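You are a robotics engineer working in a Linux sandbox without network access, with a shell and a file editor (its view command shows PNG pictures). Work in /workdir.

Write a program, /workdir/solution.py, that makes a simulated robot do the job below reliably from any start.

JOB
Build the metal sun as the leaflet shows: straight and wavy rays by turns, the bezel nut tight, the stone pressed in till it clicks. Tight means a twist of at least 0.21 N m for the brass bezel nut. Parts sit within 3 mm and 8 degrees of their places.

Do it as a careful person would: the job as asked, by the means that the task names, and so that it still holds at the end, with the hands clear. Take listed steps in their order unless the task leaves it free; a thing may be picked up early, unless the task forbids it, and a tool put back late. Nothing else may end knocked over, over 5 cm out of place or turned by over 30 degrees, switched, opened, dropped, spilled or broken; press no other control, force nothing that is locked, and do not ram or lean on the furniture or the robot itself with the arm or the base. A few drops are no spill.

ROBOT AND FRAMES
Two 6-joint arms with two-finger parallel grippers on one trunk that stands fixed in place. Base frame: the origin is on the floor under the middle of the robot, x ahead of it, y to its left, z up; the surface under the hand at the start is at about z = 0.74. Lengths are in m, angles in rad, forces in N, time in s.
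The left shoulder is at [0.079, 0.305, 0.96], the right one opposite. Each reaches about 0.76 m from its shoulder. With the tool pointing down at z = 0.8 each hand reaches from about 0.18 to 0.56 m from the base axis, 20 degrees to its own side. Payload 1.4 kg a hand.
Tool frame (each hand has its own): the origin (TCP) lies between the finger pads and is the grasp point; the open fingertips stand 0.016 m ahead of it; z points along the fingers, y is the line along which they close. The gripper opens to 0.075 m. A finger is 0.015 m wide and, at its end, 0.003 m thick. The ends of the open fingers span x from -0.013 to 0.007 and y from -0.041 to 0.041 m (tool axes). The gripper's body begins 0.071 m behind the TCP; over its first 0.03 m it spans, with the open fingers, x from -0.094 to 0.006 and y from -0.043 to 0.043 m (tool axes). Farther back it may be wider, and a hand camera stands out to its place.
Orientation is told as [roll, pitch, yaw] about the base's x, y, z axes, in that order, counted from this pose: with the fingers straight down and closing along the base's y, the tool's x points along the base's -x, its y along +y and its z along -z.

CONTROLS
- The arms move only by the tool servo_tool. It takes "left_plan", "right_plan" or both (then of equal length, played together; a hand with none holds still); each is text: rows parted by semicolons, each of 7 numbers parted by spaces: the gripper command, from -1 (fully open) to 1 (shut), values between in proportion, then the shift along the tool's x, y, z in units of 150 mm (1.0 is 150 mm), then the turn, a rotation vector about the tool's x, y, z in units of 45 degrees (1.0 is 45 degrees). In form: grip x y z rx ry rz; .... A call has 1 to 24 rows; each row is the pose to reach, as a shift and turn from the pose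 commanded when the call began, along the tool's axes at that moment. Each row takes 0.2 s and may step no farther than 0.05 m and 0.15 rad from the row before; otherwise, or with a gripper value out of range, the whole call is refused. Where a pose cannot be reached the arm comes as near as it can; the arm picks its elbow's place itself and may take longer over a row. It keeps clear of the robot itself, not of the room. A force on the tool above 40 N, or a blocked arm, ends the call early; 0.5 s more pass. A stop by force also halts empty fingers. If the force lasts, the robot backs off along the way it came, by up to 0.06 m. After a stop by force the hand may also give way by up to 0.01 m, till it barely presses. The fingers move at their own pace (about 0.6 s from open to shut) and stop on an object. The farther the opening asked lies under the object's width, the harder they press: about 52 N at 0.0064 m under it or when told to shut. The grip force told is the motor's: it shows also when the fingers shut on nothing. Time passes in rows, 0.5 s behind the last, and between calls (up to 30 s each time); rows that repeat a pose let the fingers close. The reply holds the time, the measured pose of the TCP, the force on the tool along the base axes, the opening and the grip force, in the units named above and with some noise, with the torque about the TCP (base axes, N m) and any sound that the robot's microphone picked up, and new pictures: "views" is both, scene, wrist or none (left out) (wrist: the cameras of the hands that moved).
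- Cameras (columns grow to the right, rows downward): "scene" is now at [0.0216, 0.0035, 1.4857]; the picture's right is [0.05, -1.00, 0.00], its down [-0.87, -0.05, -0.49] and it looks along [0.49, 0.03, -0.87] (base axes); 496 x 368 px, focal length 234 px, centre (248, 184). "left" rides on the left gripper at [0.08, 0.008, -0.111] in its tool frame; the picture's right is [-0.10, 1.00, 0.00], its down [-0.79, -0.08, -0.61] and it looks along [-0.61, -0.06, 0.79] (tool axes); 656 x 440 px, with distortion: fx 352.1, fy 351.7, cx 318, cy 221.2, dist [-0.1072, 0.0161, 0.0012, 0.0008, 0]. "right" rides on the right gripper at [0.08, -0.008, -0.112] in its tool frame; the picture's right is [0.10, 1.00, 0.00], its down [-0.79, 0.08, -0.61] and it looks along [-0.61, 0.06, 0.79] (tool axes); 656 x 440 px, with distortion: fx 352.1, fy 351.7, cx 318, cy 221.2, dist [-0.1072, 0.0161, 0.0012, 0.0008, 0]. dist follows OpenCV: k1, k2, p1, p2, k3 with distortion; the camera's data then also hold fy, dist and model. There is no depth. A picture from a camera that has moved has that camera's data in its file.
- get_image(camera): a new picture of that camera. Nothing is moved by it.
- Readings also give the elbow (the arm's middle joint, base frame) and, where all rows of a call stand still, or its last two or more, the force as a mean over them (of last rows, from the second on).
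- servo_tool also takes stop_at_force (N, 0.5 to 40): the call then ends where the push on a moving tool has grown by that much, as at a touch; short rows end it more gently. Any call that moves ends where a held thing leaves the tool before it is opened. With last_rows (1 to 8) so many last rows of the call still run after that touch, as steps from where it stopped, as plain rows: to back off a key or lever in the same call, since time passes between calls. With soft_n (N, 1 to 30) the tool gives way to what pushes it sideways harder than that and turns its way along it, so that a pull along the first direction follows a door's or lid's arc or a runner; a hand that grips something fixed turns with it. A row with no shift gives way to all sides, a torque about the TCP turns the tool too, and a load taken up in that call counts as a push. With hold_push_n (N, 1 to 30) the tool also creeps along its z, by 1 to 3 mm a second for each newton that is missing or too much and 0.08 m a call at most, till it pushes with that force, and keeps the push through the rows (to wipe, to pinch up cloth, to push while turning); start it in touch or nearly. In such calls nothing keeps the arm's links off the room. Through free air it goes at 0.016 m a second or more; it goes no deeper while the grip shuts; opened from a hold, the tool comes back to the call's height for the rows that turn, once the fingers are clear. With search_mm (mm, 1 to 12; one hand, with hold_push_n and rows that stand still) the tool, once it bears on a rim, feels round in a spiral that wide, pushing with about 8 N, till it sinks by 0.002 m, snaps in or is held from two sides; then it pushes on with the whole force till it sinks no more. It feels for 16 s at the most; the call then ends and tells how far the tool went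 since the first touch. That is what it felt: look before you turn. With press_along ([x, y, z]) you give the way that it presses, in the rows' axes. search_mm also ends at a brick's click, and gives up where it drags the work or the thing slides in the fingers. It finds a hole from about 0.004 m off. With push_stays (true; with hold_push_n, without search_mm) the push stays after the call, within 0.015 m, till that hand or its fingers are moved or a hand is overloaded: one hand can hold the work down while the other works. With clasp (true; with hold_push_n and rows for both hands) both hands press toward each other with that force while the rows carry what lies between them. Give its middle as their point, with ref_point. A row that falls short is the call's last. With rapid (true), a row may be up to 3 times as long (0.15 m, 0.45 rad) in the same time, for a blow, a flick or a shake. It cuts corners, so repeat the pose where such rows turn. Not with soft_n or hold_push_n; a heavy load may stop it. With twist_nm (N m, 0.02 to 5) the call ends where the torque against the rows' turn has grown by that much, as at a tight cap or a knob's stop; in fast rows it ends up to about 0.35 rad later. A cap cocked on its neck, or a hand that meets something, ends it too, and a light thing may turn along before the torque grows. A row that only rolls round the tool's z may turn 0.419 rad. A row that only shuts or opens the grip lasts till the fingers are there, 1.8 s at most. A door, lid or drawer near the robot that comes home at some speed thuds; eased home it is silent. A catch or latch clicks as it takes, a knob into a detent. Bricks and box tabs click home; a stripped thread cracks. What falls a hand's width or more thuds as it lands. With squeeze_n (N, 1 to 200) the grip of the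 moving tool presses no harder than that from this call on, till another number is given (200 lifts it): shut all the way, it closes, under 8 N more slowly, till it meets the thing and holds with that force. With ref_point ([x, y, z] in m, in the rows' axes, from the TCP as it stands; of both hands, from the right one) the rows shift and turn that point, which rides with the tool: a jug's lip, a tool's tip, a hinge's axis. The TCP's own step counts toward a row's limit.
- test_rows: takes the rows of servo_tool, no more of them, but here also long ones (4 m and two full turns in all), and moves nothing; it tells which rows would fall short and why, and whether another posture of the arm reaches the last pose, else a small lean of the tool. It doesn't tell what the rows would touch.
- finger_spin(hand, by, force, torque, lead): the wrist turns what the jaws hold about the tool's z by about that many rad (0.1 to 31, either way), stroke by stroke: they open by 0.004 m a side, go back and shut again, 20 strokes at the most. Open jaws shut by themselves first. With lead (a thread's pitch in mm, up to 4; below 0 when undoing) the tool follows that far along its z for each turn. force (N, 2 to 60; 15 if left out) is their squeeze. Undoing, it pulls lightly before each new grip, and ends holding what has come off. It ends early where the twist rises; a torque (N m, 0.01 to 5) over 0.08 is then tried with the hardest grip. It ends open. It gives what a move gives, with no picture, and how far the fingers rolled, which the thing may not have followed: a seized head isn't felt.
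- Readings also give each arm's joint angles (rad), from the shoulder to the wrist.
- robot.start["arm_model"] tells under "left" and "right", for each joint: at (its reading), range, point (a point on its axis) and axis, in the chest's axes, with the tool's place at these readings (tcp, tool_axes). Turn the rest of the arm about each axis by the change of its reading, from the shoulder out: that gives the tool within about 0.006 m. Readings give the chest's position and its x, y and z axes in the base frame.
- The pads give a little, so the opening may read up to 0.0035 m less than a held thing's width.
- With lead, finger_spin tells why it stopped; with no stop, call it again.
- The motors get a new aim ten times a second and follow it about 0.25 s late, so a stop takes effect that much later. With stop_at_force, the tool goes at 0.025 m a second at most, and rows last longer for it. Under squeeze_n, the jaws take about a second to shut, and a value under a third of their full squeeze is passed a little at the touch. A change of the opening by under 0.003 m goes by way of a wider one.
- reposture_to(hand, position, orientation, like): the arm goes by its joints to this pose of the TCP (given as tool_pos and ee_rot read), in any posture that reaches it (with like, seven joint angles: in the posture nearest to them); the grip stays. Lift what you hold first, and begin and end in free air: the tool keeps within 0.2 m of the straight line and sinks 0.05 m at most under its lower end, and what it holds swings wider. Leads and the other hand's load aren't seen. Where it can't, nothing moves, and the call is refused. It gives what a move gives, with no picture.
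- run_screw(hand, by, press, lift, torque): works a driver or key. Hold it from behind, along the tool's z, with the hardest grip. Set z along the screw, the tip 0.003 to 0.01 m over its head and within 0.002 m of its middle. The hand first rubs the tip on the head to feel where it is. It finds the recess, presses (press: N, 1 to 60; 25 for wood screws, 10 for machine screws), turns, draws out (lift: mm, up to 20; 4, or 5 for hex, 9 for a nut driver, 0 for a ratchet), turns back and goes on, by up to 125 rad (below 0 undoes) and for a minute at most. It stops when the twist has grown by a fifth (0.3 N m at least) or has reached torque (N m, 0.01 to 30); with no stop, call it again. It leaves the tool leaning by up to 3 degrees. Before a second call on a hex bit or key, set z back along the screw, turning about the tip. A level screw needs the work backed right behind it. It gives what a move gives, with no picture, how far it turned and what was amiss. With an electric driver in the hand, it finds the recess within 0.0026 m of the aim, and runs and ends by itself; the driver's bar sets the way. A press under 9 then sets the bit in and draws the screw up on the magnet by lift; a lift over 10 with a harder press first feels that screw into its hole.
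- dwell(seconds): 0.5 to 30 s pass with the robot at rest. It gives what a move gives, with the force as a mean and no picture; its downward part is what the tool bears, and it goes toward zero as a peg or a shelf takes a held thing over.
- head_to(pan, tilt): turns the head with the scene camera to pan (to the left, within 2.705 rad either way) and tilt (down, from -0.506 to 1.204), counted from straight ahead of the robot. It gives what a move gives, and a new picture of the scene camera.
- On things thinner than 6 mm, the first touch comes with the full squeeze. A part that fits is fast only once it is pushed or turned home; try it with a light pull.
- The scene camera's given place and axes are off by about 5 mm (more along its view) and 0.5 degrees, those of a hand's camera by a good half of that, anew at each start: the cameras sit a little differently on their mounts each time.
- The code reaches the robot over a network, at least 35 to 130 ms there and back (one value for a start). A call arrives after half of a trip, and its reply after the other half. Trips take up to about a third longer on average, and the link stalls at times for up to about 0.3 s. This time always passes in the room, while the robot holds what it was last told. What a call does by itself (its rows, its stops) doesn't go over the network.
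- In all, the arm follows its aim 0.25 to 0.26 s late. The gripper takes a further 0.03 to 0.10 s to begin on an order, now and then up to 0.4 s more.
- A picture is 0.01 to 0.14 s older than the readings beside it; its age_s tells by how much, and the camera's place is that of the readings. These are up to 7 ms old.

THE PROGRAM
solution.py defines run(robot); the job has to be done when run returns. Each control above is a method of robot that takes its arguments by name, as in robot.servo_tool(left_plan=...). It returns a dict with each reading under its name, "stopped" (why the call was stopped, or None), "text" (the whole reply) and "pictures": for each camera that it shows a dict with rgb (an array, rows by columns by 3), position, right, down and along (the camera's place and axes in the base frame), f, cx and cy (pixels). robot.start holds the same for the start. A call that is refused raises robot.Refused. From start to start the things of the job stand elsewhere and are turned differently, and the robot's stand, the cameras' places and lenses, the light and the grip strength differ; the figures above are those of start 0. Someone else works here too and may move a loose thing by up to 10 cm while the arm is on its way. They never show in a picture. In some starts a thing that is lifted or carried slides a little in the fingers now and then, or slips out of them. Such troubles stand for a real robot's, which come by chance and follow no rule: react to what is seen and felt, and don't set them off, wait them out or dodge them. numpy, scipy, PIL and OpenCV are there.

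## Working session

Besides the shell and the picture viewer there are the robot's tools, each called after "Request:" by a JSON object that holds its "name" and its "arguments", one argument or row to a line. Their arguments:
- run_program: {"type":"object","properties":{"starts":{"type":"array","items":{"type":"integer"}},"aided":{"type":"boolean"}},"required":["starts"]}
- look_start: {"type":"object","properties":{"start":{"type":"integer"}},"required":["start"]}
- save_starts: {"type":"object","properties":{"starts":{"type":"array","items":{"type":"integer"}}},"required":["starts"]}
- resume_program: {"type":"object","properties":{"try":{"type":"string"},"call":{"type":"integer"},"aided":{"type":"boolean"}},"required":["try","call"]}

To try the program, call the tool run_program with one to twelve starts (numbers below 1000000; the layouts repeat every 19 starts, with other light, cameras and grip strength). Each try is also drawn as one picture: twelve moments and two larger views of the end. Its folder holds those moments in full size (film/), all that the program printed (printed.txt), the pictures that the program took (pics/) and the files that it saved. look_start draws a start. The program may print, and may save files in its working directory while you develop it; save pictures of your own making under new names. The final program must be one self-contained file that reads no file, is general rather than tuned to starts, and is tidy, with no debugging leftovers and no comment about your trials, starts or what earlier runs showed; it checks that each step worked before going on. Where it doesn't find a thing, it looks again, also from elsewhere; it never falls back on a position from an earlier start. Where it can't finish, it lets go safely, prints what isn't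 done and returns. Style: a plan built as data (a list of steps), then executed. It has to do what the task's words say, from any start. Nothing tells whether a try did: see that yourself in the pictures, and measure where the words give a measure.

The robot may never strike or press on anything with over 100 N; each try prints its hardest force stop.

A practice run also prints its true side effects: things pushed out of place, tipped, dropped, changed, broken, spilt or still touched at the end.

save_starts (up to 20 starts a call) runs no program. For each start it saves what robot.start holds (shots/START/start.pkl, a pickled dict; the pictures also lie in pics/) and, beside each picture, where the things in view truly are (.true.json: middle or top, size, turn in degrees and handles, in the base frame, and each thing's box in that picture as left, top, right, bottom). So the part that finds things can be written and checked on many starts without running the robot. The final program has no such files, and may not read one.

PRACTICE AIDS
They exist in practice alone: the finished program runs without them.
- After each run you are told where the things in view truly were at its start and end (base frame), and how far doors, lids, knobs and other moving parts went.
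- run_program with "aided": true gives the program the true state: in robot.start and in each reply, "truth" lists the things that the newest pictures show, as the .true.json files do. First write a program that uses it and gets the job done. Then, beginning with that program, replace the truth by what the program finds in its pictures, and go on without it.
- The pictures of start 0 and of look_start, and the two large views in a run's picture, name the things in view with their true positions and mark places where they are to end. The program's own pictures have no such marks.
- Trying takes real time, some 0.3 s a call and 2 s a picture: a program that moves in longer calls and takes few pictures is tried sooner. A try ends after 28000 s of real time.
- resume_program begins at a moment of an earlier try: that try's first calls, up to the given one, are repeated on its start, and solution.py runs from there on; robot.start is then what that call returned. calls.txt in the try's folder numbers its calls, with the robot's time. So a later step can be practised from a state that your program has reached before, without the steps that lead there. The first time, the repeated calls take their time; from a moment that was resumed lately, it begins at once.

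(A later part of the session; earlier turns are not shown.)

```bash
cd /workdir && cat src/c_vision.py src/d_calib.py src/f_see.py
```

```text
# ---------------------------------------------------------------- pictures

@dataclass
class Fit:
    pose: np.ndarray      # of the thing, in the camera's frame
    weight: np.ndarray    # information matrix, for steps in the thing's frame
    score: float          # how many edge pixels agree
    share: float          # the share of the unhidden model edges that was found

    @property
    def merit(self):
        return self.score * self.share


class Picture:
    """One camera picture. `camera` is the best guess of the camera's pose in the base frame."""

    def __init__(self, data):
        self.rgb = np.ascontiguousarray(data["rgb"])
        self.focal = np.array([data["f"], data.get("fy", data["f"])])
        self.centre = np.array([data["cx"], data["cy"]])
        self.dist = data.get("dist", (0,) * 5)
        axes = np.transpose([data["right"], data["down"], data["along"]])
        self.camera = pose(data["position"], Rotation.from_matrix(axes).as_matrix())
        self.hidden = np.zeros(self.rgb.shape[:2], np.uint8)    # what the hand and its load cover
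        self.known = self.hidden.copy()                         # what is accounted for
        self.edges = self.find_edges()

    def project(self, points):
        depth = np.maximum(points[..., 2], 1e-3)
        x, y = (np.clip(points[..., i] / depth, -2, 2) for i in (0, 1))
        k1, k2, p1, p2, k3 = self.dist
        r2 = x * x + y * y
        gain = 1 + r2 * (k1 + r2 * (k2 + r2 * k3))
        return np.stack([x * gain + 2 * p1 * x * y + p2 * (r2 + 2 * x * x),
                         y * gain + p1 * (r2 + 2 * y * y) + 2 * p2 * x * y], -1) * self.focal + self.centre

    def find_edges(self):
        """Sub-pixel colour edges: places, normals and weights."""
        size, angle = gradients(self.rgb)
        v, u = np.indices(size.shape, np.float32)
        nu, nv = np.cos(angle), np.sin(angle)
        before, after = (cv2.remap(size, u + s * nu, v + s * nv, cv2.INTER_LINEAR) for s in (-1, 1))
        k = (size > before) & (size >= after) & (size > max(2.0, 2.5 * np.median(size)))
        k[:2] = k[-2:] = k[:, :2] = k[:, -2:] = False
        offset = 0.5 * (before[k] - after[k]) / (before[k] + after[k] - 2 * size[k])
        normals = np.c_[nu[k], nv[k]]
        return np.c_[u[k], v[k]] + offset[:, None] * normals, normals, np.minimum(size[k] / 10, 1)

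    def shows(self, pixels):
        u, v = np.round(pixels).astype(int).T
        rows, cols = self.hidden.shape
        inside = (u > 1) & (v > 1) & (u < cols - 2) & (v < rows - 2)
        return inside & (self.hidden[v.clip(0, rows - 1), u.clip(0, cols - 1)] == 0)

    def mask(self, shape, where, margin):
        """The pixels that a shape (posed in the camera's frame) covers."""
        mask = fill(self.hidden.shape, self.project(carry(where, shape.triangles)))
        return cv2.dilate(mask, cv2.getStructuringElement(cv2.MORPH_ELLIPSE, (2 * margin + 1,) * 2))

    def hide(self, shape, where):
        self.hidden |= self.mask(shape, where, 3)

    def explain(self, shape, where):
        """Leave out the edges and the colour of a known thing, so that what lies on it stands out."""
        pixels = self.project(carry(where, shape.points[shape.edges_seen(inv(where)[:3, 3])]))
        keep = cKDTree(pixels).query(self.edges[0])[0] > 2.0
        self.edges = tuple(values[keep] for values in self.edges)
        self.known |= self.mask(shape, where, 1)

    def pair_edges(self, shape, where, samples, reach):
        """Pair each edge pixel with a model sample that is near and runs the same way."""
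        places, normals, weights = self.edges
        points = carry(where, shape.points[samples])
        pixels = self.project(points)
        along = self.project(points + 1e-4 * shape.tangents[samples] @ where[:3, :3].T) - pixels
        along /= norm(along)[:, None] + 1e-12
        across = along[:, ::-1] * [-1, 1]
        near = np.flatnonzero(((places > pixels.min(0) - reach) & (places < pixels.max(0) + reach)).all(1))
        near = near[self.shows(places[near])]
        distance, j = cKDTree(pixels).query(places[near], k=6, distance_upper_bound=reach + 2)
        j = np.minimum(j, len(samples) - 1)
        step = places[near, None] - pixels[j]
        slide = np.abs((step * along[j]).sum(2))
        unfit = np.isinf(distance) | (slide > 2.2) | (np.abs((across[j] * normals[near, None]).sum(2)) < 0.9)
        cost = np.abs((step * across[j]).sum(2)) + 0.1 * slide + 100 * unfit
        good = cost.min(1, initial=100) < reach
        j, near = j[good, cost[good].argmin(1)], near[good]
        return samples[j], places[near], across[j], weights[near]

    def fit(self, shape, guess, spread, reaches=(8, 6, 4, 3, 2, 1.5, 1.2), behind=()):
        """Fit a shape's edges; spread holds the guess's deviations, or its covariance.

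        `behind` lists (shape, pose) of things that may hide some of the edges.
        """
        where, prior = guess, np.linalg.inv(spread if np.ndim(spread) == 2 else np.diag(np.square(spread)))
        for i, reach in enumerate(reaches):
            if i % 3 == 0:
                samples = shape.edges_seen(inv(where)[:3, 3])
                for other, there in behind:
                    points = carry(inv(there) @ where, shape.points[samples])
                    samples = samples[~other.hides(inv(there)[:3, 3], points)]
                if len(samples) < 10:
                    return Fit(guess, np.zeros((6, 6)), 0.0, 0.0)
            j, places, across, weights = self.pair_edges(shape, where, samples, reach)
            for _ in range(2):
                points = carry(where, shape.points[j])
                pixels = self.project(points)
                miss = ((places - pixels) * across).sum(1)
                slope = ((self.project(points + 1e-5 * where[:3, :3].T[:, None]) - pixels) * across).sum(2).T / 1e-5
                slope = np.c_[slope, np.cross(shape.points[j], slope)]
                trust = weights / (1 + (3 * miss / reach) ** 2) * (0.6 / reach) ** 2
                weight = slope.T @ (slope * trust[:, None])
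                pull = slope.T @ (trust * miss) + prior @ as_vector(inv(where) @ guess)
                where = where @ as_pose(np.linalg.solve(weight + prior, pull))
        pixels = self.project(carry(where, shape.points[samples]))
        pixels, close = pixels[self.shows(pixels)], places[np.abs(miss) < 0.9]
        found = (cKDTree(close).query(pixels)[0] < 2).sum() if len(close) else 0
        return Fit(where, weight, (weights * np.exp(-2 * miss ** 2)).sum(), found / max(len(pixels), 30))

    def from_above(self, frame, x, y, image=None):
        """The picture, or an image like it, laid on the plane z = 0 of a frame, with its rows along y."""
        grid = np.stack([*np.meshgrid(x, y), np.zeros((len(y), len(x)))], -1)
        pixels = self.project(carry(inv(self.camera) @ frame, grid)).astype(np.float32)
        return cv2.remap(self.rgb if image is None else image, pixels, None, cv2.INTER_LINEAR).astype(np.float32)

    def evidence(self, kind, plane, steps):
        """Three charts of a plane: how well the colour suits a kind of part, and which way edges run (two)."""
        image = self.from_above(plane, steps, steps)
        fresh = self.from_above(plane, steps, steps, np.float32(self.hidden | self.known == 0))
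        marks, (u, v) = np.zeros(self.hidden.shape, np.float32), np.round(self.edges[0]).astype(int).T
        marks[v, u] = self.edges[2] * (self.hidden[v, u] == 0)
        strength, angle = self.from_above(plane, steps, steps, cv2.dilate(marks, None)), gradients(image)[1]
        runs = cv2.GaussianBlur(np.dstack([np.cos(2 * angle), np.sin(2 * angle)]) * -strength[..., None], (0, 0), 1)
        return np.dstack([colour_match(image, kind) * fresh, 2 * runs])

    def search(self, kind, shape, attitudes, xy, radius, height=0.0, by_edges=False):
        """The likeliest distinct poses (base frame) of a shape that rests near xy in one of these attitudes."""
        middle = (shape.corners.min(0) + shape.corners.max(0)) / 2 * (kind in RAYS)
        size = norm(shape.corners - middle).max()
        cell = MM if radius + size < 0.1 else 1.5 * MM
        half, play = int(size / cell) + 14, int(radius / cell)
        plane = on_table(xy, height=height + 6 * MM)
        evidence = self.evidence(kind, plane, np.arange(-half - play, half + play + 1) * cell)
        eye, found = (inv(plane) @ self.camera)[:3, 3], []
        for attitude in attitudes:
            place = attitude @ pose(-middle)
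            place[2, 3] -= carry(place, shape.corners)[:, 2].min() + 6 * MM
            template = imprint(shape, place, eye, half, cell, by_edges)
            scores = cv2.matchTemplate(evidence[..., :template.shape[2]], template, cv2.TM_CCORR)
            for _ in range(2):
                _, score, _, peak = cv2.minMaxLoc(scores)
                found.append((score, plane @ shift(*(np.array(peak) - play) * cell) @ place))
                cv2.circle(scores, peak, int(0.02 / cell), -2, -1)
        distinct = []
        for score, place in sorted(found, key=lambda f: -f[0])[:60]:
            steps = [as_vector(inv(place) @ other) for other in distinct]
            if score > 0.5 and all(norm(s[:3]) > 0.012 or norm(s[3:]) > 0.3 for s in steps):
                distinct.append(place)
        return distinct


def gradients(rgb):
    """The steepness of the colour's change at each pixel, and its direction."""
    channels = np.array([[0.33, 0.4, 0.27], [0.55, 0.15, -0.7], [0.7, -0.9, 0.2]], np.float32)
    image = cv2.GaussianBlur(rgb.astype(np.float32), (0, 0), 0.7) @ channels.T
    gx, gy = cv2.Scharr(image, -1, 1, 0) / 32, cv2.Scharr(image, -1, 0, 1) / 32
    xx, yy, xy = (gx * gx).sum(2), (gy * gy).sum(2), (gx * gy).sum(2)
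    return np.sqrt(0.5 * (xx + yy + np.hypot(xx - yy, 2 * xy))), 0.5 * np.arctan2(2 * xy, xx - yy)


def fill(size, triangles):
    mask = np.zeros(size, np.uint8)
    for triangle in np.round(triangles * 16).astype(np.int32):
        cv2.fillConvexPoly(mask, triangle, 1, shift=4)
    return mask


def imprint(shape, place, eye, half, cell, with_edges):
    """What a shape adds to the charts of Picture.evidence, as a template."""
    def cast(points):
        points = carry(place, points)
        return (eye[:2] + (points[..., :2] - eye[:2]) * eye[2] / (eye[2] - points[..., 2:])) / cell + half

    body = fill((2 * half + 1,) * 2, cast(shape.triangles)).astype(np.float32)
    ring = cv2.dilate(body, np.ones((9, 9))) - body
    template = np.dstack([body / body.sum() - ring / ring.sum()] + [0 * body] * 2 * with_edges)
    if with_edges:
        k = shape.edges_seen(carry(inv(place), eye))
        cells = cast(shape.points[k])
        angle = bearing(cast(shape.points[k] + 1e-4 * shape.tangents[k]) - cells)
        u, v = np.round(cells).astype(int).clip(0, 2 * half).T
        np.add.at(template[..., 1:], (v, u), heading(2 * angle).T / len(k))
    return template


def balanced(image):
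    """The image with the grey table made neutral, and the table's brightness."""
    grey = (image.min(2) > 45) & (np.ptp(image, axis=2) < 0.2 * image.max(2))
    table = np.median(image[grey], axis=0) if grey.sum() > 100 else np.full(3, 150.0)
    return image * (table.mean() / table).astype(np.float32), table.mean()


def colour_match(image, kind):
    """From 1 where the colour suits the part to -1 on the table; 0 where it can't be told."""
    image, level = balanced(image)
    warmth = (image[..., 0] - image[..., 2]) / (image.sum(2) + 20)
    if kind == "stone":
        match = np.clip((-warmth - 0.12) / 0.06, -1, 1)
    else:
        match = np.clip((warmth - 0.07) / 0.05, -1, 1)
        glint = image.mean(2) > min(1.25 * level, 245)
        match[glint] = np.maximum(match[glint], 0.3)
    match[image.max(2) < 25] = 0
    return match


# ---------------------------------------------------------------- calibration

class Calibration:
    """A Kalman filter over both arms' errors and the places of the parts seen lying on the table."""
    ARM_SPREAD = np.ravel([
        [0.008, 0.008, 0.008, 0.04, 0.03, 0.05],       # joint offsets
        [0, 0.01, 0.05, 0.15, 0.05, 0],                # sag, by the hand's lever on each joint
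        [0.012, 0.012, 0.012, 0.003, 0.003, 0.003],    # errors that vary with each joint's angle
        [0.012, 0.012, 0.012, 0.003, 0.003, 0.003],
        [0.005, 0.005, 0.002, 0.008, 0.008, 0],        # the arm's foot
        [0.002, 0.002, 0.002, 0.005, 0.005, 0.005]])   # the gripper on its flange
    NOISE = np.diag(np.square([0.7 * MM] * 3 + [0.004] * 3))

    def __init__(self):
        size = len(self.ARM_SPREAD)
        self.slots = {side: slice(i * size, (i + 1) * size) for i, side in enumerate(SIDES)}
        self.state = np.zeros(2 * size)
        self.cover = np.diag(np.tile(self.ARM_SPREAD ** 2, 2))

    def tool(self, hand, q, state=None):
        """Where the tool truly is at these joint readings."""
        offset, sag, sine, cosine, foot, flange = (self.state if state is None else state)[
            self.slots[hand.side]].reshape(6, 6)
        tool, points, axes = hand.arm.chain(q)
        lever = np.cross(axes, carry(tool, [-0.035, 0, -0.09]) - points)[:, 2]
        q = q + offset + sag * lever + sine * np.sin(2 * q) + cosine * np.cos(2 * q)
        return pose(points[0]) @ as_pose(foot) @ pose(-points[0]) @ hand.arm.forward(q) @ as_pose(flange)

    def forget(self, part):
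        self.slots.pop(part, None)

    def learn(self, hand, part, fit):
        """Take in one sighting of a part that lies flat on the table."""
        seen = hand.tool @ hand.mount @ fit.pose
        if part not in self.slots:
            self.slots[part] = slice(len(self.state), len(self.state) + 3)
            self.state = np.r_[self.state, seen[:2, 3], yaw_of(seen)]
            self.cover = np.pad(self.cover, (0, 3)) + np.diag(np.pad([0.01, 0.01, 1.0], (len(self.cover), 0)))
        slot, period = self.slots[part], {"hub": np.pi / 5, "straight": 2 * np.pi, "wavy": 2 * np.pi}.get(part.kind)

        def miss(state):
            camera = self.tool(hand, hand.q, state) @ hand.mount
            step = inv(camera @ fit.pose) @ on_table(state[slot][:2], state[slot][2])
            yaw = yaw_of(step)
            return as_vector(step @ spin((wrap(yaw, period) if period else 0) - yaw))

        noise = np.linalg.inv(0.2 * fit.weight + np.eye(6)) + self.NOISE
        if not period:
            noise += np.diag([0, 0, 1e-6, 1e-3, 1e-3, 1])
        state, slope = self.state, np.zeros((6, len(self.state)))
        for _ in range(2):
            now = miss(state)
            for i in np.r_[self.slots[hand.side], slot]:
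                slope[:, i] = (miss(state + 1e-5 * (np.arange(len(state)) == i)) - now) / 1e-5
            surprise = slope @ (state - self.state) - now
            doubt = np.linalg.inv(slope @ self.cover @ slope.T + noise)
            gain = self.cover @ slope.T @ doubt
            state = self.state + gain @ surprise
        if surprise @ doubt @ surprise > 40:
            self.forget(part)
        else:
            for other, at in self.slots.items():
                if isinstance(other, Part) and other.pose is not None:
                    other.pose = shift(*(state - self.state)[at][:2]) @ other.pose
            self.state, self.cover = state, self.cover - gain @ slope @ self.cover


# ---------------------------------------------------------------- measuring parts

WIDE, FINE = (10, 8, 6, 6, 4, 4, 3, 2, 1.5, 1.2), (3, 2, 1.5, 1.2)
LIES = {"hub": (30, (0, 15, 30)), "plate": (30, (0, 15, 30)),     # how a part may lie: steps of turn, and tilts
        "nut": (20, range(0, 181, 30)), "stone": (20, range(0, 181, 30)),
        "straight": (5, (0, 90, 165, -165, -90)), "wavy": (5, (0, 90, 170, -170, -90))}


def spread_of(kind, across, up, tilt, turn):
    return [across, across, up, tilt, tilt, turn if kind in RAYS + ("hub",) else 1e-4]


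def attitudes(step, tilts=(0,)):
    """Turns about a part's x axis by each tilt, and then about the upright in steps (degrees)."""
    return [spin(yaw * DEG) @ pose(turn=(tilt * DEG, 0, 0)) for tilt in tilts for yaw in range(0, 360, step)]


def locate(picture, part, xy, radius, taken=()):
    """The fit of a part that lies upright near xy but not at one of the taken places, or None."""
    kind, found = part.kind, []
    for height in None, 0.0, -0.008, 0.008, -0.018, 0.018, -0.028, 0.028:
        if height is None:
            guesses = [] if part.pose is None else [levelled(part.pose)]
        else:
            turns = attitudes(5 if kind in RAYS else 360)
            guesses = picture.search(kind, part.shape, turns, xy, radius + abs(height), height)
        if kind == "hub":
            guesses = [guess @ spin(yaw * DEG) for guess in guesses[:1] for yaw in range(0, 36, 9)]
        for guess, reaches in itertools.product(guesses[:4], (WIDE, WIDE[4:])):
            fit = picture.fit(part.shape, inv(picture.camera) @ guess, spread_of(kind, 0.005, 0.01, 0.05, 0.1), reaches)
            seen, eye = Part(kind, picture.camera @ fit.pose), picture.camera[:3, 3]
            grounded = eye[:2] + (seen.xy - eye[:2]) * (eye[2] - TABLE_Z) / (eye[2] - seen.pose[2, 3])
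            vacant = all(min(norm(seen.xy - other), norm(grounded - other)) > 0.016 for other in taken)
            if fit.score > 50 and fit.share > 0.7 and vacant:
                found.append((fit.share - 2 * norm(seen.xy - xy), len(found), fit))
        if found and max(found)[2].share > (0.9 if height is None else 0.82):
            break
    return max(found)[2] if found else None


def measure(hand, picture, part, xy, radius, taken=()):
    """Find a part in a hand's picture, learn from it, and note its pose as that hand sees it from here."""
    fit = locate(picture, part, xy, radius, taken)
    if fit is None:
        return False
    if fit.share > 0.78:
        hand.calibration.learn(hand, part, fit)
    picture.camera = hand.tool @ hand.mount
    guess = inv(picture.camera) @ levelled(picture.camera @ fit.pose)
    fit = picture.fit(part.shape, guess, spread_of(part.kind, 0.005, 0.002, 0.006, 0.1), FINE)
    part.pose = levelled(picture.camera @ fit.pose)
    Hand.note("measure", hand.side[0], part.kind, mmdeg(as_vector(picture.camera @ fit.pose)), round(fit.share, 2))
    return True


def measure_held(hand, picture):
    """Note how the part sits between the fingers, and leave it out of the picture from here on."""
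    kind, shape, camera = hand.part.kind, hand.part.shape, inv(hand.mount)
    firm = picture.fit(shape, camera @ hand.gripped, spread_of(kind, 0.002, 0.0005, 0.005, 0.15), WIDE)
    spread, pivot = spread_of(kind, 0.004, 0.003, 0.06 if kind in RAYS else 0.015, 0.15), shift(0.02)
    guesses = [hand.gripped, hand.held]
    if firm.share < 0.8:
        guesses += [shift(x, 0, z) @ hand.held @ pivot @ spin(angle) @ inv(pivot) for x in (0, -0.006, 0.006)
                    for z in (0, 0.005) for angle in (np.arange(-3, 4) * 0.13 if kind in RAYS else [0])]
    slid = max((picture.fit(shape, camera @ guess, spread, WIDE) for guess in guesses), key=lambda f: f.score)
    fit = slid if slid.score > (1 if kind == "stone" else 1.13) * firm.score else firm
    Hand.note("held", kind, mmdeg(as_vector(inv(hand.gripped) @ hand.mount @ fit.pose)), round(fit.share, 2), int(firm.score), int(slid.score))
    if fit.share < 0.45:
        raise Failure("the %s isn't seen between the fingers" % NAMES[kind])
    hand.held = hand.mount @ fit.pose
    picture.hide(shape, fit.pose)


def account_for(picture, parts):
    """Leave out of a picture those of these parts that show where they are thought to be."""
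    fits = [(p.shape, picture.fit(p.shape, inv(picture.camera) @ p.pose, spread_of(p.kind, 0.003, 0.002, 0.01, 0.03), WIDE))
            for p in parts]
    for shape, fit in fits:
        if fit.share > 0.4:
            picture.explain(shape, fit.pose)


def find_astray(pictures, part, xy, radius, others):
    """(share of its edges found, pose) of a part that two pictures show near xy, lying any way up."""
    kind, shape, found = part.kind, part.shape, [(0, 0, 0, None)]
    step, tilts = (4, [0]) if part.built else LIES[kind]
    spread = np.array(spread_of(kind, 0.006, 0.006, 0.01 if part.built else 0.2, 0.15))
    discs = np.concatenate([[[*xy, TABLE_Z, 1]]] + [p.discs for p in others])
    for first, second in itertools.permutations(pictures):
        for guess in first.search(kind, shape, attitudes(step, tilts), xy, radius, by_edges=True)[:8]:
            towards = first.camera[:3, 3] - guess[:3, 3]
            starts = [shift(*(towards * rise / towards[2])) @ guess @ spin(yaw * DEG)
                      for rise in (0, 0.008, 0.018) for yaw in (range(0, 36, 9) if kind == "hub" else [0])]
            fit = max((first.fit(shape, inv(first.camera) @ start, spread, WIDE) for start in starts),
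                      key=lambda f: f.merit)
            if fit.share < 0.3:
                continue
            cover = np.linalg.inv(0.2 * fit.weight + np.diag(spread ** -2)) + np.diag(np.square([0.0015] * 3 + [0.01] * 3))
            again = second.fit(shape, inv(second.camera) @ first.camera @ fit.pose, cover, WIDE[2:])
            where = second.camera @ again.pose
            corners = carry(where, shape.corners)
            beneath = discs[(norm(corners[:, None, :2] - discs[:, :2]) < discs[:, 3]).any(0), 2].max()
            unsupported = max(TABLE_Z - corners[:, 2].min(), corners[:, 2].min() - beneath, 0)
            belief = np.exp(-(unsupported / 0.014) ** 2)
            found.append((belief * np.sqrt(fit.merit * again.merit), len(found),
                          belief * np.sqrt(fit.share * again.share), where))
    Hand.note("astray?", kind, " | ".join("%d %.2f %s %d" % (f[0], f[2], (f[3][:3, 3] * 1e3).round(), tilt_of(f[3]) / DEG) for f in sorted(found[1:], key=lambda f: -f[0])[:4]))
    return max(found)[2:]
```

```bash
cd /workdir && cat src/g_table.py src/h_route.py
```

```text
# ---------------------------------------------------------------- the table as the head camera sees it

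@dataclass(eq=False)
class Spot:
    points: np.ndarray
    kinds: list       # what it may be, the likeliest first

    @property
    def xy(self):
        return self.points.mean(0)

    @property
    def size(self):
        return norm(self.points - self.xy).max()


class TableView:
    """The table's near and right edges, what stands on it, and the coloured spots that may be parts."""
    CELL = 3 * MM
    X, Y = np.arange(0.12, 0.88, CELL), np.arange(-0.75, 0.75, CELL)
    LOOKS = {"hub": (90, 0.3, 1), "plate": (88, 0.65, 1), "nut": (36, 0.3, 1),
             "straight": (41, 0.3, 3.3), "wavy": (41, 0.65, 2.6)}   # root of the area (mm), redness, slenderness

    def __init__(self, picture, offset):
        image = picture.from_above(on_table(-offset), self.X, self.Y)
        soft = cv2.GaussianBlur(image, (0, 0), 1)
        slope = np.hypot(*np.gradient(soft, axis=(0, 1))).max(2)
        plain = (slope < 3) & (soft.min(2) > 80) & (np.ptp(soft, axis=2) < 0.25 * soft.max(2))
        labels, _ = ndimage.label(ndimage.binary_opening(plain, iterations=2))
        table = labels == 1 + np.bincount(labels.ravel())[1:].argmax()
        rows, cols = table[table.sum(1) > 50], table[:, table.sum(0) > 50]
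        self.near = self.X[int(np.percentile(rows.argmax(1), 20))] - 2 * self.CELL
        self.right = self.Y[int(np.percentile(cols.argmax(0), 20))] - 2 * self.CELL
        top = (self.X > self.near + 0.012) & (self.Y[:, None] > self.right + 0.012)

        behind = self.behind_leaflet(table)
        leaflet = behind > 0
        self.leeway = np.where(leaflet, -behind, ndimage.distance_transform_edt(~leaflet) * self.CELL)

        weight = cv2.GaussianBlur(table.astype(np.float32), (0, 0), 12)[..., None] + 1e-6
        ratio = soft / (cv2.GaussianBlur(soft * table[..., None], (0, 0), 12) / weight + 1)
        stuff = top & ~table & (self.leeway > 0.01) & (np.abs(ratio - 1).max(2) > 0.12)
        labels, count = ndimage.label(ndimage.binary_fill_holes(ndimage.binary_closing(stuff)), np.ones((3, 3)))
        self.spots, clutter = [], leaflet
        blue = ratio[..., 2] - ratio[..., 0] > 0.1 * ratio.sum(2)
        for blob in (labels == i + 1 for i in range(count)):
            points = self.cells(blob)
            if len(points) >= 25:
                kinds = self.guess(points, *ratio[blob].mean(0))
                if kinds and points[:, 0].mean() < 0.8:
                    self.spots.append(Spot(points, kinds))
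                    if "stone" not in kinds and (blob & blue).sum() > 15:
                        self.spots.append(Spot(self.cells(blob & blue), ["stone"]))
                else:
                    clutter = clutter | blob
        self.room = ndimage.distance_transform_edt(top & ~clutter) * self.CELL

    def cells(self, mask):
        return np.c_[self.X[mask.nonzero()[1]], self.Y[mask.nonzero()[0]]]

    def shows(self, part):
        """Whether spots of the right colour lie where a part is thought to be."""
        points = np.concatenate([np.ones((1, 2))] + [s.points for s in self.spots if part.kind in s.kinds])
        return (cKDTree(points).query(part.discs[:, :2])[0] < 0.016).mean() > 0.6

    def unexplained(self, parts):
        """The spots, or what is left of them, beside these parts."""
        spots = []
        for spot in self.spots:
            discs = np.concatenate([[[1, 1, 0, 0]]] + [p.discs for p in parts if p.kind in spot.kinds])
            left = (norm(spot.points[:, None] - discs[:, :2]) > discs[:, 3] + 0.012).all(1)
            if left.sum() > 15:
                spots.append(Spot(spot.points[left], spot.kinds))
        return spots

    def behind_leaflet(self, table):
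        """How far each cell lies behind the leaflet's foot: the longest line where the table ends early."""
        front = self.X[::-1][table[:, ::-1].argmax(1)]
        rows = np.flatnonzero(table.any(1) & (front < 0.82) & (front > 0.5))
        most, behind = 40, np.tile(self.X - 0.85, (len(self.Y), 1))
        for slant in np.arange(-0.5, 0.5, 0.02) if len(rows) else []:
            y, depth = self.Y[rows], front[rows] - slant * self.Y[rows]
            agree = (np.abs(depth - depth[:, None]) < 0.005) & (np.abs(y - y[:, None]) < 0.24)
            line = agree.sum(1).argmax()
            if agree[line].sum() > most:
                most, span = agree[line].sum(), y[agree[line]]
                beside = np.abs(self.Y - (span[0] + span[-1]) / 2) < 0.235
                behind = beside[:, None] * (self.X - depth[line] - slant * self.Y[:, None] - 2 * self.CELL)
        return behind

    def guess(self, points, red, green, blue):
        """The kinds of part that a blob of this shape and colour (against the table's) may be."""
        warmth = (red - blue) / (red + green + blue)
        if warmth < 0.015:
            return ["stone"] if warmth < -0.06 and green > 0.88 * blue and len(points) < 200 else []
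        redness = (red - green) / (red - blue)
        short, long = np.linalg.eigvalsh(np.cov(points.T))
        extent, slender = np.sqrt(len(points)) * self.CELL / MM, np.sqrt(long / (short + 1e-9))
        unlike = {kind: (np.log(extent / a) / 0.2) ** 2 + ((redness - b) / 0.15) ** 2 + (np.log(slender / c) / 0.35) ** 2
                  for kind, (a, b, c) in self.LOOKS.items()}
        return sorted(unlike, key=unlike.get)

    def at(self, chart, xy):
        """The values of a chart (`room`: to edges and clutter; `leeway`: to the leaflet) at places."""
        i, j = (np.clip(np.round((np.asarray(xy)[..., k] - axis[0]) / self.CELL).astype(int), 0, len(axis) - 1)
                for k, axis in enumerate((self.X, self.Y)))
        return chart[j, i]


# ---------------------------------------------------------------- grasps and routes

HAND_BODY = np.array([(0, 0, 16, 3), (88, 0, -112, 22)]      # balls in the tool frame: tips, camera, body
                     + [(x, y, -83, 12) for x in (-85, -3) for y in (-40, 40)]) * MM


def table_gap(tools):
    """How high the gripper's body and camera stay over the table."""
    return (carry(tools, HAND_BODY[1:, :3])[..., 2] - HAND_BODY[1:, 3]).min(-1) - TABLE_Z


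def fingertips(width):
    """The fingertips' corners, when they are just clear of a thing this wide."""
    return np.array([(x, side * (width / 2 + 0.004), z) for side in (-1, 1) for x, z in ((0.003, 0.015), (-0.006, 0.012))])


@dataclass(eq=False)
class Grasp:
    hand: Hand
    tool: np.ndarray    # in the part's frame
    width: float
    lean: float = 0.0
    penalty: float = 0.0

    @staticmethod
    def all(hands, kind):
        """The ways to hold an upright part, each placed by the lowest corner of the fingertips.

        A ray is held with the camera on the side of its tab or, less gladly, of its tip.
        """
        corner = {"straight": [(8, 0, 0.3), (25, 0, 0.3)], "wavy": [(12.5, 2, 0.3), (30, 2, 0.3)],
                  "hub": [(-6, 0, 10.5)], "plate": [(-6, 0, 5.5)], "nut": [(-6, 0, 3)], "stone": [(-6, 0, 4.5)]}[kind]
        return [Grasp(hand, pose(np.multiply(xyz, MM)) @ spin(side * np.pi) @ shift(lean * 0.18 * MM)
                      @ pointing(0, lean * DEG) @ shift(-6 * MM, 0, -16 * MM), WIDTHS[kind], lean * DEG, 0.4 * side)
                for hand in hands for side, xyz in enumerate(corner) for lean in (0, 12, 24, 33, 40, 45)]

    @staticmethod
    def pinches(hands, part):
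        """The ways to hold a part however it lies, with the fingers closing level."""
        axis = part.pose[:3, 0 if part.kind in RAYS else 2]
        yaws = bearing(axis) + np.arange(0, 360, 180 if norm(axis[:2]) > 0.25 else 30) * DEG
        middles = {"straight": [(x, 0, 4) for x in (16, 6, 28)], "wavy": [(x, 1, 4) for x in (20, 6, 34)],
                   "hub": [(0, 0, 17)], "plate": [(0, 0, 10)]}.get(part.kind, [(0, 0, 7.5)])
        grasps = []
        for (rank, middle), yaw in itertools.product(enumerate(middles), yaws):
            frame = pose(carry(part.pose, np.multiply(middle, MM)), (0, 0, yaw))
            depth = min(0.0045, frame[2, 3] - TABLE_Z - 0.0003)
            x, y, z = carry(inv(frame) @ part.pose, part.shape.points).T
            y = y[(np.abs(x) < 0.006) & (z > 0.001 - depth)] if part.kind in RAYS + ("nut", "stone") else []
            width, centre = (np.ptp(y), (y.max() + y.min()) / 2) if len(y) else (WIDTHS[part.kind], 0)
            for lean in np.array([-38, -20, 0, 20, 33, 44]) * DEG:
                tool = frame @ shift(0.007 * lean, centre, 0.006 * np.sin(abs(lean)) - depth) @ pointing(0, lean)
                grasps += [Grasp(hand, inv(part.pose) @ tool @ shift(z=-0.016), width, lean, 0.3 * rank) for hand in hands]
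        return grasps


def landings(part, held, width):
    """The ways to stand a held part on the table, in the frame of its upright place: the most upright first."""
    found = []
    for turn in [np.eye(4)] + [pose(turn=(side * DEG, 0, 0)) @ pointing(0, lean * DEG) @ held
                               for side in (0, -25, 25, -45, 45) for lean in range(-60, 66, 5)]:
        axis = np.array([turn[2, 1], -turn[2, 0], 0])
        turn = pose(turn=axis / (norm(axis) + 1e-12) * tilt_of(turn))
        foot = part.shape.corners[carry(turn, part.shape.corners)[:, 2].argmin()]
        where = shift(*foot[:2]) @ turn @ pose(-foot)
        where = shift(z=max(0.001 - carry(where @ inv(held), fingertips(width))[:, 2].min(), 0)) @ where
        if table_gap(shift(z=TABLE_Z) @ where @ inv(held)) > 0.009:
            found.append(where)
    return sorted(found, key=tilt_of)


def turns(kind, poses):
    """Poses, with a new last axis for the turns that make no difference to a part."""
    angles = [0] if kind in RAYS else np.arange(-180, 180, 18) * DEG
    return np.asarray(poses)[..., None, :, :] @ np.array([spin(a) for a in angles])


class Router:
    """Finds who takes a part how, and where it's put down on the way when one move won't do."""

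    def __init__(self, hands, view, others):
        self.hands, self.view = hands, view
        self.discs = np.concatenate([np.zeros((0, 4))] + [p.discs for p in others])
        self.covered = np.ones(view.room.shape)
        for x, y, _, radius in self.discs:
            self.covered = np.minimum(self.covered, np.hypot(view.X - x, view.Y[:, None] - y) - radius)

    def finger_gap(self, width, tools):
        """How far the fingers stay from other parts when they are just clear of the one they take."""
        return self.view.at(self.covered, carry(tools, fingertips(width))).min(-1) - 0.003

    def room(self, hand, tools):
        """The room left to the joints' limits at these poses; none where the hand would touch something."""
        room = np.minimum(hand.room(tools), hand.room(shift(z=0.04) @ tools))
        body, radii = carry(tools, HAND_BODY[:, :3]), HAND_BODY[:, 3]
        leeway = self.view.at(self.view.leeway, body) + 0.35 * (body[..., 2] - TABLE_Z) - radii
        clear, low = (leeway > 0.006) & (body[..., 1] > self.view.right - 0.06), body[..., 1:, 2] - radii[1:]
        for x, y, top, radius in self.discs[self.discs[:, 2] > low.min(initial=1) - 0.004]:
            clear[..., 1:] &= (low > top + 0.004) | (norm(body[..., 1:, :2] - [x, y]) > radius + radii[1:] + 0.008)
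        return np.where(clear.all(-1) & (table_gap(tools) > 0.002), room, 0)

    def costs(self, grasp, poses, crowded=False):
        """What it costs to hold a part at each pose; infinite where it can't be done."""
        tools = poses @ grasp.tool
        room, gap = self.room(grasp.hand, tools), 1 if crowded else self.finger_gap(grasp.width, tools)
        cost = (grasp.lean / 0.6) ** 2 + grasp.penalty + 0.3 * np.exp(-4 * room.clip(0)) + 2 * np.exp(-gap / 0.004)
        return np.where((room > 0.05) & (gap > -0.004), cost, np.inf)

    def taking_cost(self, kind, poses, crowded=False):
        return np.min([self.costs(g, turns(kind, poses), crowded).min(-1) for g in Grasp.all(self.hands, kind)], axis=0)

    def best_pinch(self, part):
        """The grasp that best lifts a part out from among others and lets it be turned upright, or None."""
        options = []
        for grasp in Grasp.pinches(self.hands, part):
            cost = 0.3 * self.costs(grasp, part.pose, crowded=True)
            if np.isfinite(cost):
                tips = carry(part.pose @ grasp.tool, fingertips(grasp.width))[:, None]
                clash = np.minimum(self.discs[:, 3] - norm(tips[..., :2] - self.discs[:, :2]), self.discs[:, 2] - tips[..., 2])
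                tilt = min(map(tilt_of, landings(part, inv(grasp.tool), grasp.width)), default=np.pi)
                options.append((cost + grasp.penalty + 300 * max(clash.max() + 0.002, 0) + 4 * tilt, len(options), grasp))
        return min(options)[2] if options else None

    def best_rake(self, part):
        """(hand, the tool's poses at both ends) of a fingertip stroke that draws a part within reach."""
        discs, strokes, ends, crowding = DISCS[part.kind][part.kind in ("hub", "plate"):], [], [], []
        for hand, swerve, x in itertools.product(self.hands, (-0.6, -0.3, 0, 0.3, 0.6),
                                                 (-0.006, 0.004, 0.012, 0.019, 0.03, 0.042) if part.kind in RAYS else [0]):
            touch = carry(part.pose, [x, 0, 0])[:2]
            outward = bearing(touch - hand.arm.base)
            away = heading(outward + swerve)
            along, across = ((carry(part.pose, discs[:, :3])[:, :2] - touch) @ np.transpose([away, [-away[1], away[0]]])).T
            depth = np.where(np.abs(across) < discs[:, 3] + 0.008, along + discs[:, 3], 0).max()
            lift = part.pose[2, 3] - TABLE_Z + {"hub": 0.012, "plate": 0.006}.get(part.kind, -0.001)
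            tip = on_table(touch + (depth + 0.012) * away, height=lift)
            tools = np.array([tip @ pointing(outward, tilt * DEG) @ spin(roll * DEG) @ shift(-6 * MM, 0, -16 * MM)
                              for tilt in (10, 20, 30, 38, 45, 50, 55) for roll in (-60, 60)])
            tools = tools[self.room(hand, tools) > 0.05]
            moved, gap = part.pose, self.view.at(self.covered, tip[:2, 3]) - 0.004
            for length in np.arange(1, 11) * 0.01 if len(tools) else []:
                moved = pushed(part.kind, moved, x, -0.01 * away)
                points = carry(moved, DISCS[part.kind][:, :3])
                gap = min(gap, (self.view.at(self.covered, points) - DISCS[part.kind][:, 3]).min())
                strokes.append((hand, tools[0], shift(*(-(length + 0.018) * away)) @ tools[0]))
                ends.append([moved, shift(*(0.012 * away)) @ moved])
                crowding.append(np.exp(-gap / 0.008) + 4 * length + swerve ** 2 + 20 * max(depth - 0.012, 0)
                                + 30 * max(norm(carry(moved, [0.02, 0, 0])[:2] - hand.arm.base) - 0.55, 0))
        if not strokes:
            raise Failure("the %s lies out of reach" % NAMES[part.kind])
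        return strokes[np.argmin(np.minimum(self.taking_cost(part.kind, np.array(ends)), 4).mean(1) + crowding)]

    def carrying_way(self, hand, tool):
        """The joints' path for a held part: round other parts where it can be, else just above them."""
        discs, options = DISCS[hand.part.kind], []
        depth = (carry(tool, [0, 0, 0.016]) - (tool @ hand.held)[:3, 3])[2]
        for bow in 0, 0.05, -0.05, 0.1, -0.1, 0.15, -0.15, 0.2, -0.2:
            path = hand.way_to(tool, 0.015 + depth, bow)
            tools = np.array([hand.calibration.tool(hand, q) for q in path])
            points, steps = carry(tools @ hand.held, discs[:, :3])[..., :2], norm(np.diff(tools[:, :3, 3], axis=0))
            gaps = (norm(points[..., None, :] - self.discs[:, :2]) - discs[:, 3:]).min(1) - self.discs[:, 3]
            height = self.discs[gaps.min(0) < 0.03, 2].max(initial=TABLE_Z + 0.004) + 0.011 - TABLE_Z
            unsafe = (self.room(hand, tools) <= 0).sum() + (self.view.at(self.view.room, points) < discs[:, 3] + 0.02).sum()
            cost = steps @ (1 + 6 * (gaps[1:] < 0).any(1)) + abs(bow) / 2 + unsafe
            options.append((cost, height + depth, bow))
        return hand.way_to(tool, *min(options)[1:])

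    def free_places(self, kind, site):
        """Poses where a part can be put down, outside the sun's site, and how cramped each is."""
        x, y = np.meshgrid(np.arange(self.view.near, 0.6, 0.02), np.arange(-0.56, 0.56, 0.02))
        yaws = np.arange(0, 360, 20) * DEG if kind in RAYS else np.zeros(1)
        poses = many_on_table(x.reshape(-1, 1), y.reshape(-1, 1), yaws).reshape(-1, 4, 4)
        points, radii = carry(poses, DISCS[kind][:, :3])[..., :2], DISCS[kind][:, 3]
        gaps = np.minimum(self.view.at(self.covered, points), self.view.at(self.view.room, points))
        gap = (np.minimum(gaps, norm(points - site) - SUN_RADIUS - 0.005) - radii).min(-1)
        return poses[gap > 0.012], np.exp(-gap[gap > 0.012] / 0.02)

    def next_move(self, part, finish, site, aside=False):
        """(cost, grasp, the part's pose as taken, its pose as put down, whether that is the goal).

        finish(grasp) gives the cost and pose of the goal; with aside the part only leaves the site.
        """
        grasps, here = Grasp.all(self.hands, part.kind), turns(part.kind, part.pose)
        taking = np.array([self.costs(g, here) for g in grasps])
        ends = [finish(g) for g in grasps]
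        holding = np.array([cost for cost, _ in ends])
        total = taking.min(1) + holding
        g = total.argmin()
        if not aside and total[g] < 1.6 or not np.isfinite(taking).any():
            return total[g], grasps[g], here[taking[g].argmin()], ends[g][1], True
        places, cramped = self.free_places(part.kind, site)
        places = turns(part.kind, places)
        putting = np.array([self.costs(g, places) for g in grasps])
        least, onward = putting.min(2) + cramped, holding
        for _ in range(2):
            rest = (least + onward[:, None]).min(0) + 1.5 + norm(places[:, 0, :2, 3] - site)
            onward = np.minimum(holding, (least + rest).min(1, initial=np.inf))
        way = norm(places[:, 0, :2, 3] - part.pose[:2, 3])
        staged = taking.min(1)[:, None] + least + way + (np.minimum(rest, 8) if aside else rest)
        if not aside and total[g] <= staged.min(initial=np.inf) + 0.5 or not staged.size:
            return np.inf if aside else total[g], grasps[g], here[taking[g].argmin()], ends[g][1], True
        g, k = np.unravel_index(staged.argmin(), staged.shape)
        return staged[g, k], grasps[g], here[taking[g].argmin()], places[k, putting[g, k].argmin()], False

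    def goal(self, kind, target, builder):
        """The finish for next_move: a part's place in the sun, held upright enough."""
        most = {"hub": 45, "plate": 30, "nut": 1, "stone": 15}.get(kind, 26) * DEG
        poses = turns(kind, target)

        def finish(grasp):
            if grasp.lean > most or kind != "hub" and grasp.hand is not builder:
                return np.inf, None
            costs = self.costs(grasp, poses, crowded=True)
            return costs.min(), poses[costs.argmin()]
        return finish

    def choose_site(self, hub, parts):
        """The hub's pose and the arm that reaches all round it, with few parts in the way."""
        x, y = np.meshgrid(np.arange(self.view.near + 0.1, 0.56, 0.01), np.arange(-0.4, 0.4, 0.01))
        sites = np.r_[[hub.xy], np.c_[x.ravel(), y.ravel()]]
        room = self.view.at(self.view.room, sites)
        base = np.where(room > 0.095, 40 * np.maximum(0.135 - room, 0), np.inf) + (np.arange(len(sites)) > 0)
        for part in parts:
            base = base + in_site(part, sites)
        options = []
        for hand in self.hands:
            hubs = many_on_table(*sites.T, bearing(sites - hand.arm.base))
            upright = hubs @ shift(0.015, 0, 0.035) @ pointing()
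            seats = hubs[:, None] @ np.array([seat(k / 2) for k in range(20)])
            seating = np.min([self.costs(g, seats @ shift(0.01), crowded=True)
                              for g in Grasp.all([hand], "wavy") if g.lean < 0.3], axis=0).sum(1) / 2
            handed = sum(min(self.costs(g, turns(p.kind, p.pose)).min() for g in Grasp.all([hand], p.kind)) > 1
                         for p in parts)
            middle = 8 * np.maximum(0.17 - SIDES[hand.side] * sites[:, 1], 0) * (sites[:, 0] > 0.42)
            cost = base + seating + handed + middle + np.where(hand.room(upright) > 0.05, 0, np.inf)
            options.append((cost.min(), hubs[cost.argmin()], hand))
        cost, site, hand = min(options, key=lambda option: option[0])
        if np.isinf(cost):
            raise Failure("there is no place within reach to build the sun")
        return site, hand


def pushed(kind, where, x, step):
    """A part's pose after the point x on its axis is dragged by a small step."""
    lever = where[:2, 0] * (x - 0.019) * (kind in RAYS)
    angle = (lever[0] * step[1] - lever[1] * step[0]) / (lever @ lever + 0.019 ** 2)
    return shift(*step) @ where @ shift(x) @ spin(angle) @ shift(-x)


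def in_site(part, sites):
    """Whether a part lies where the sun will stand (for one site or many)."""
    discs = part.discs
    return (norm(np.asarray(sites)[..., None, :] - discs[:, :2]) - discs[:, 3]).min(-1) < SUN_RADIUS + 0.008
```

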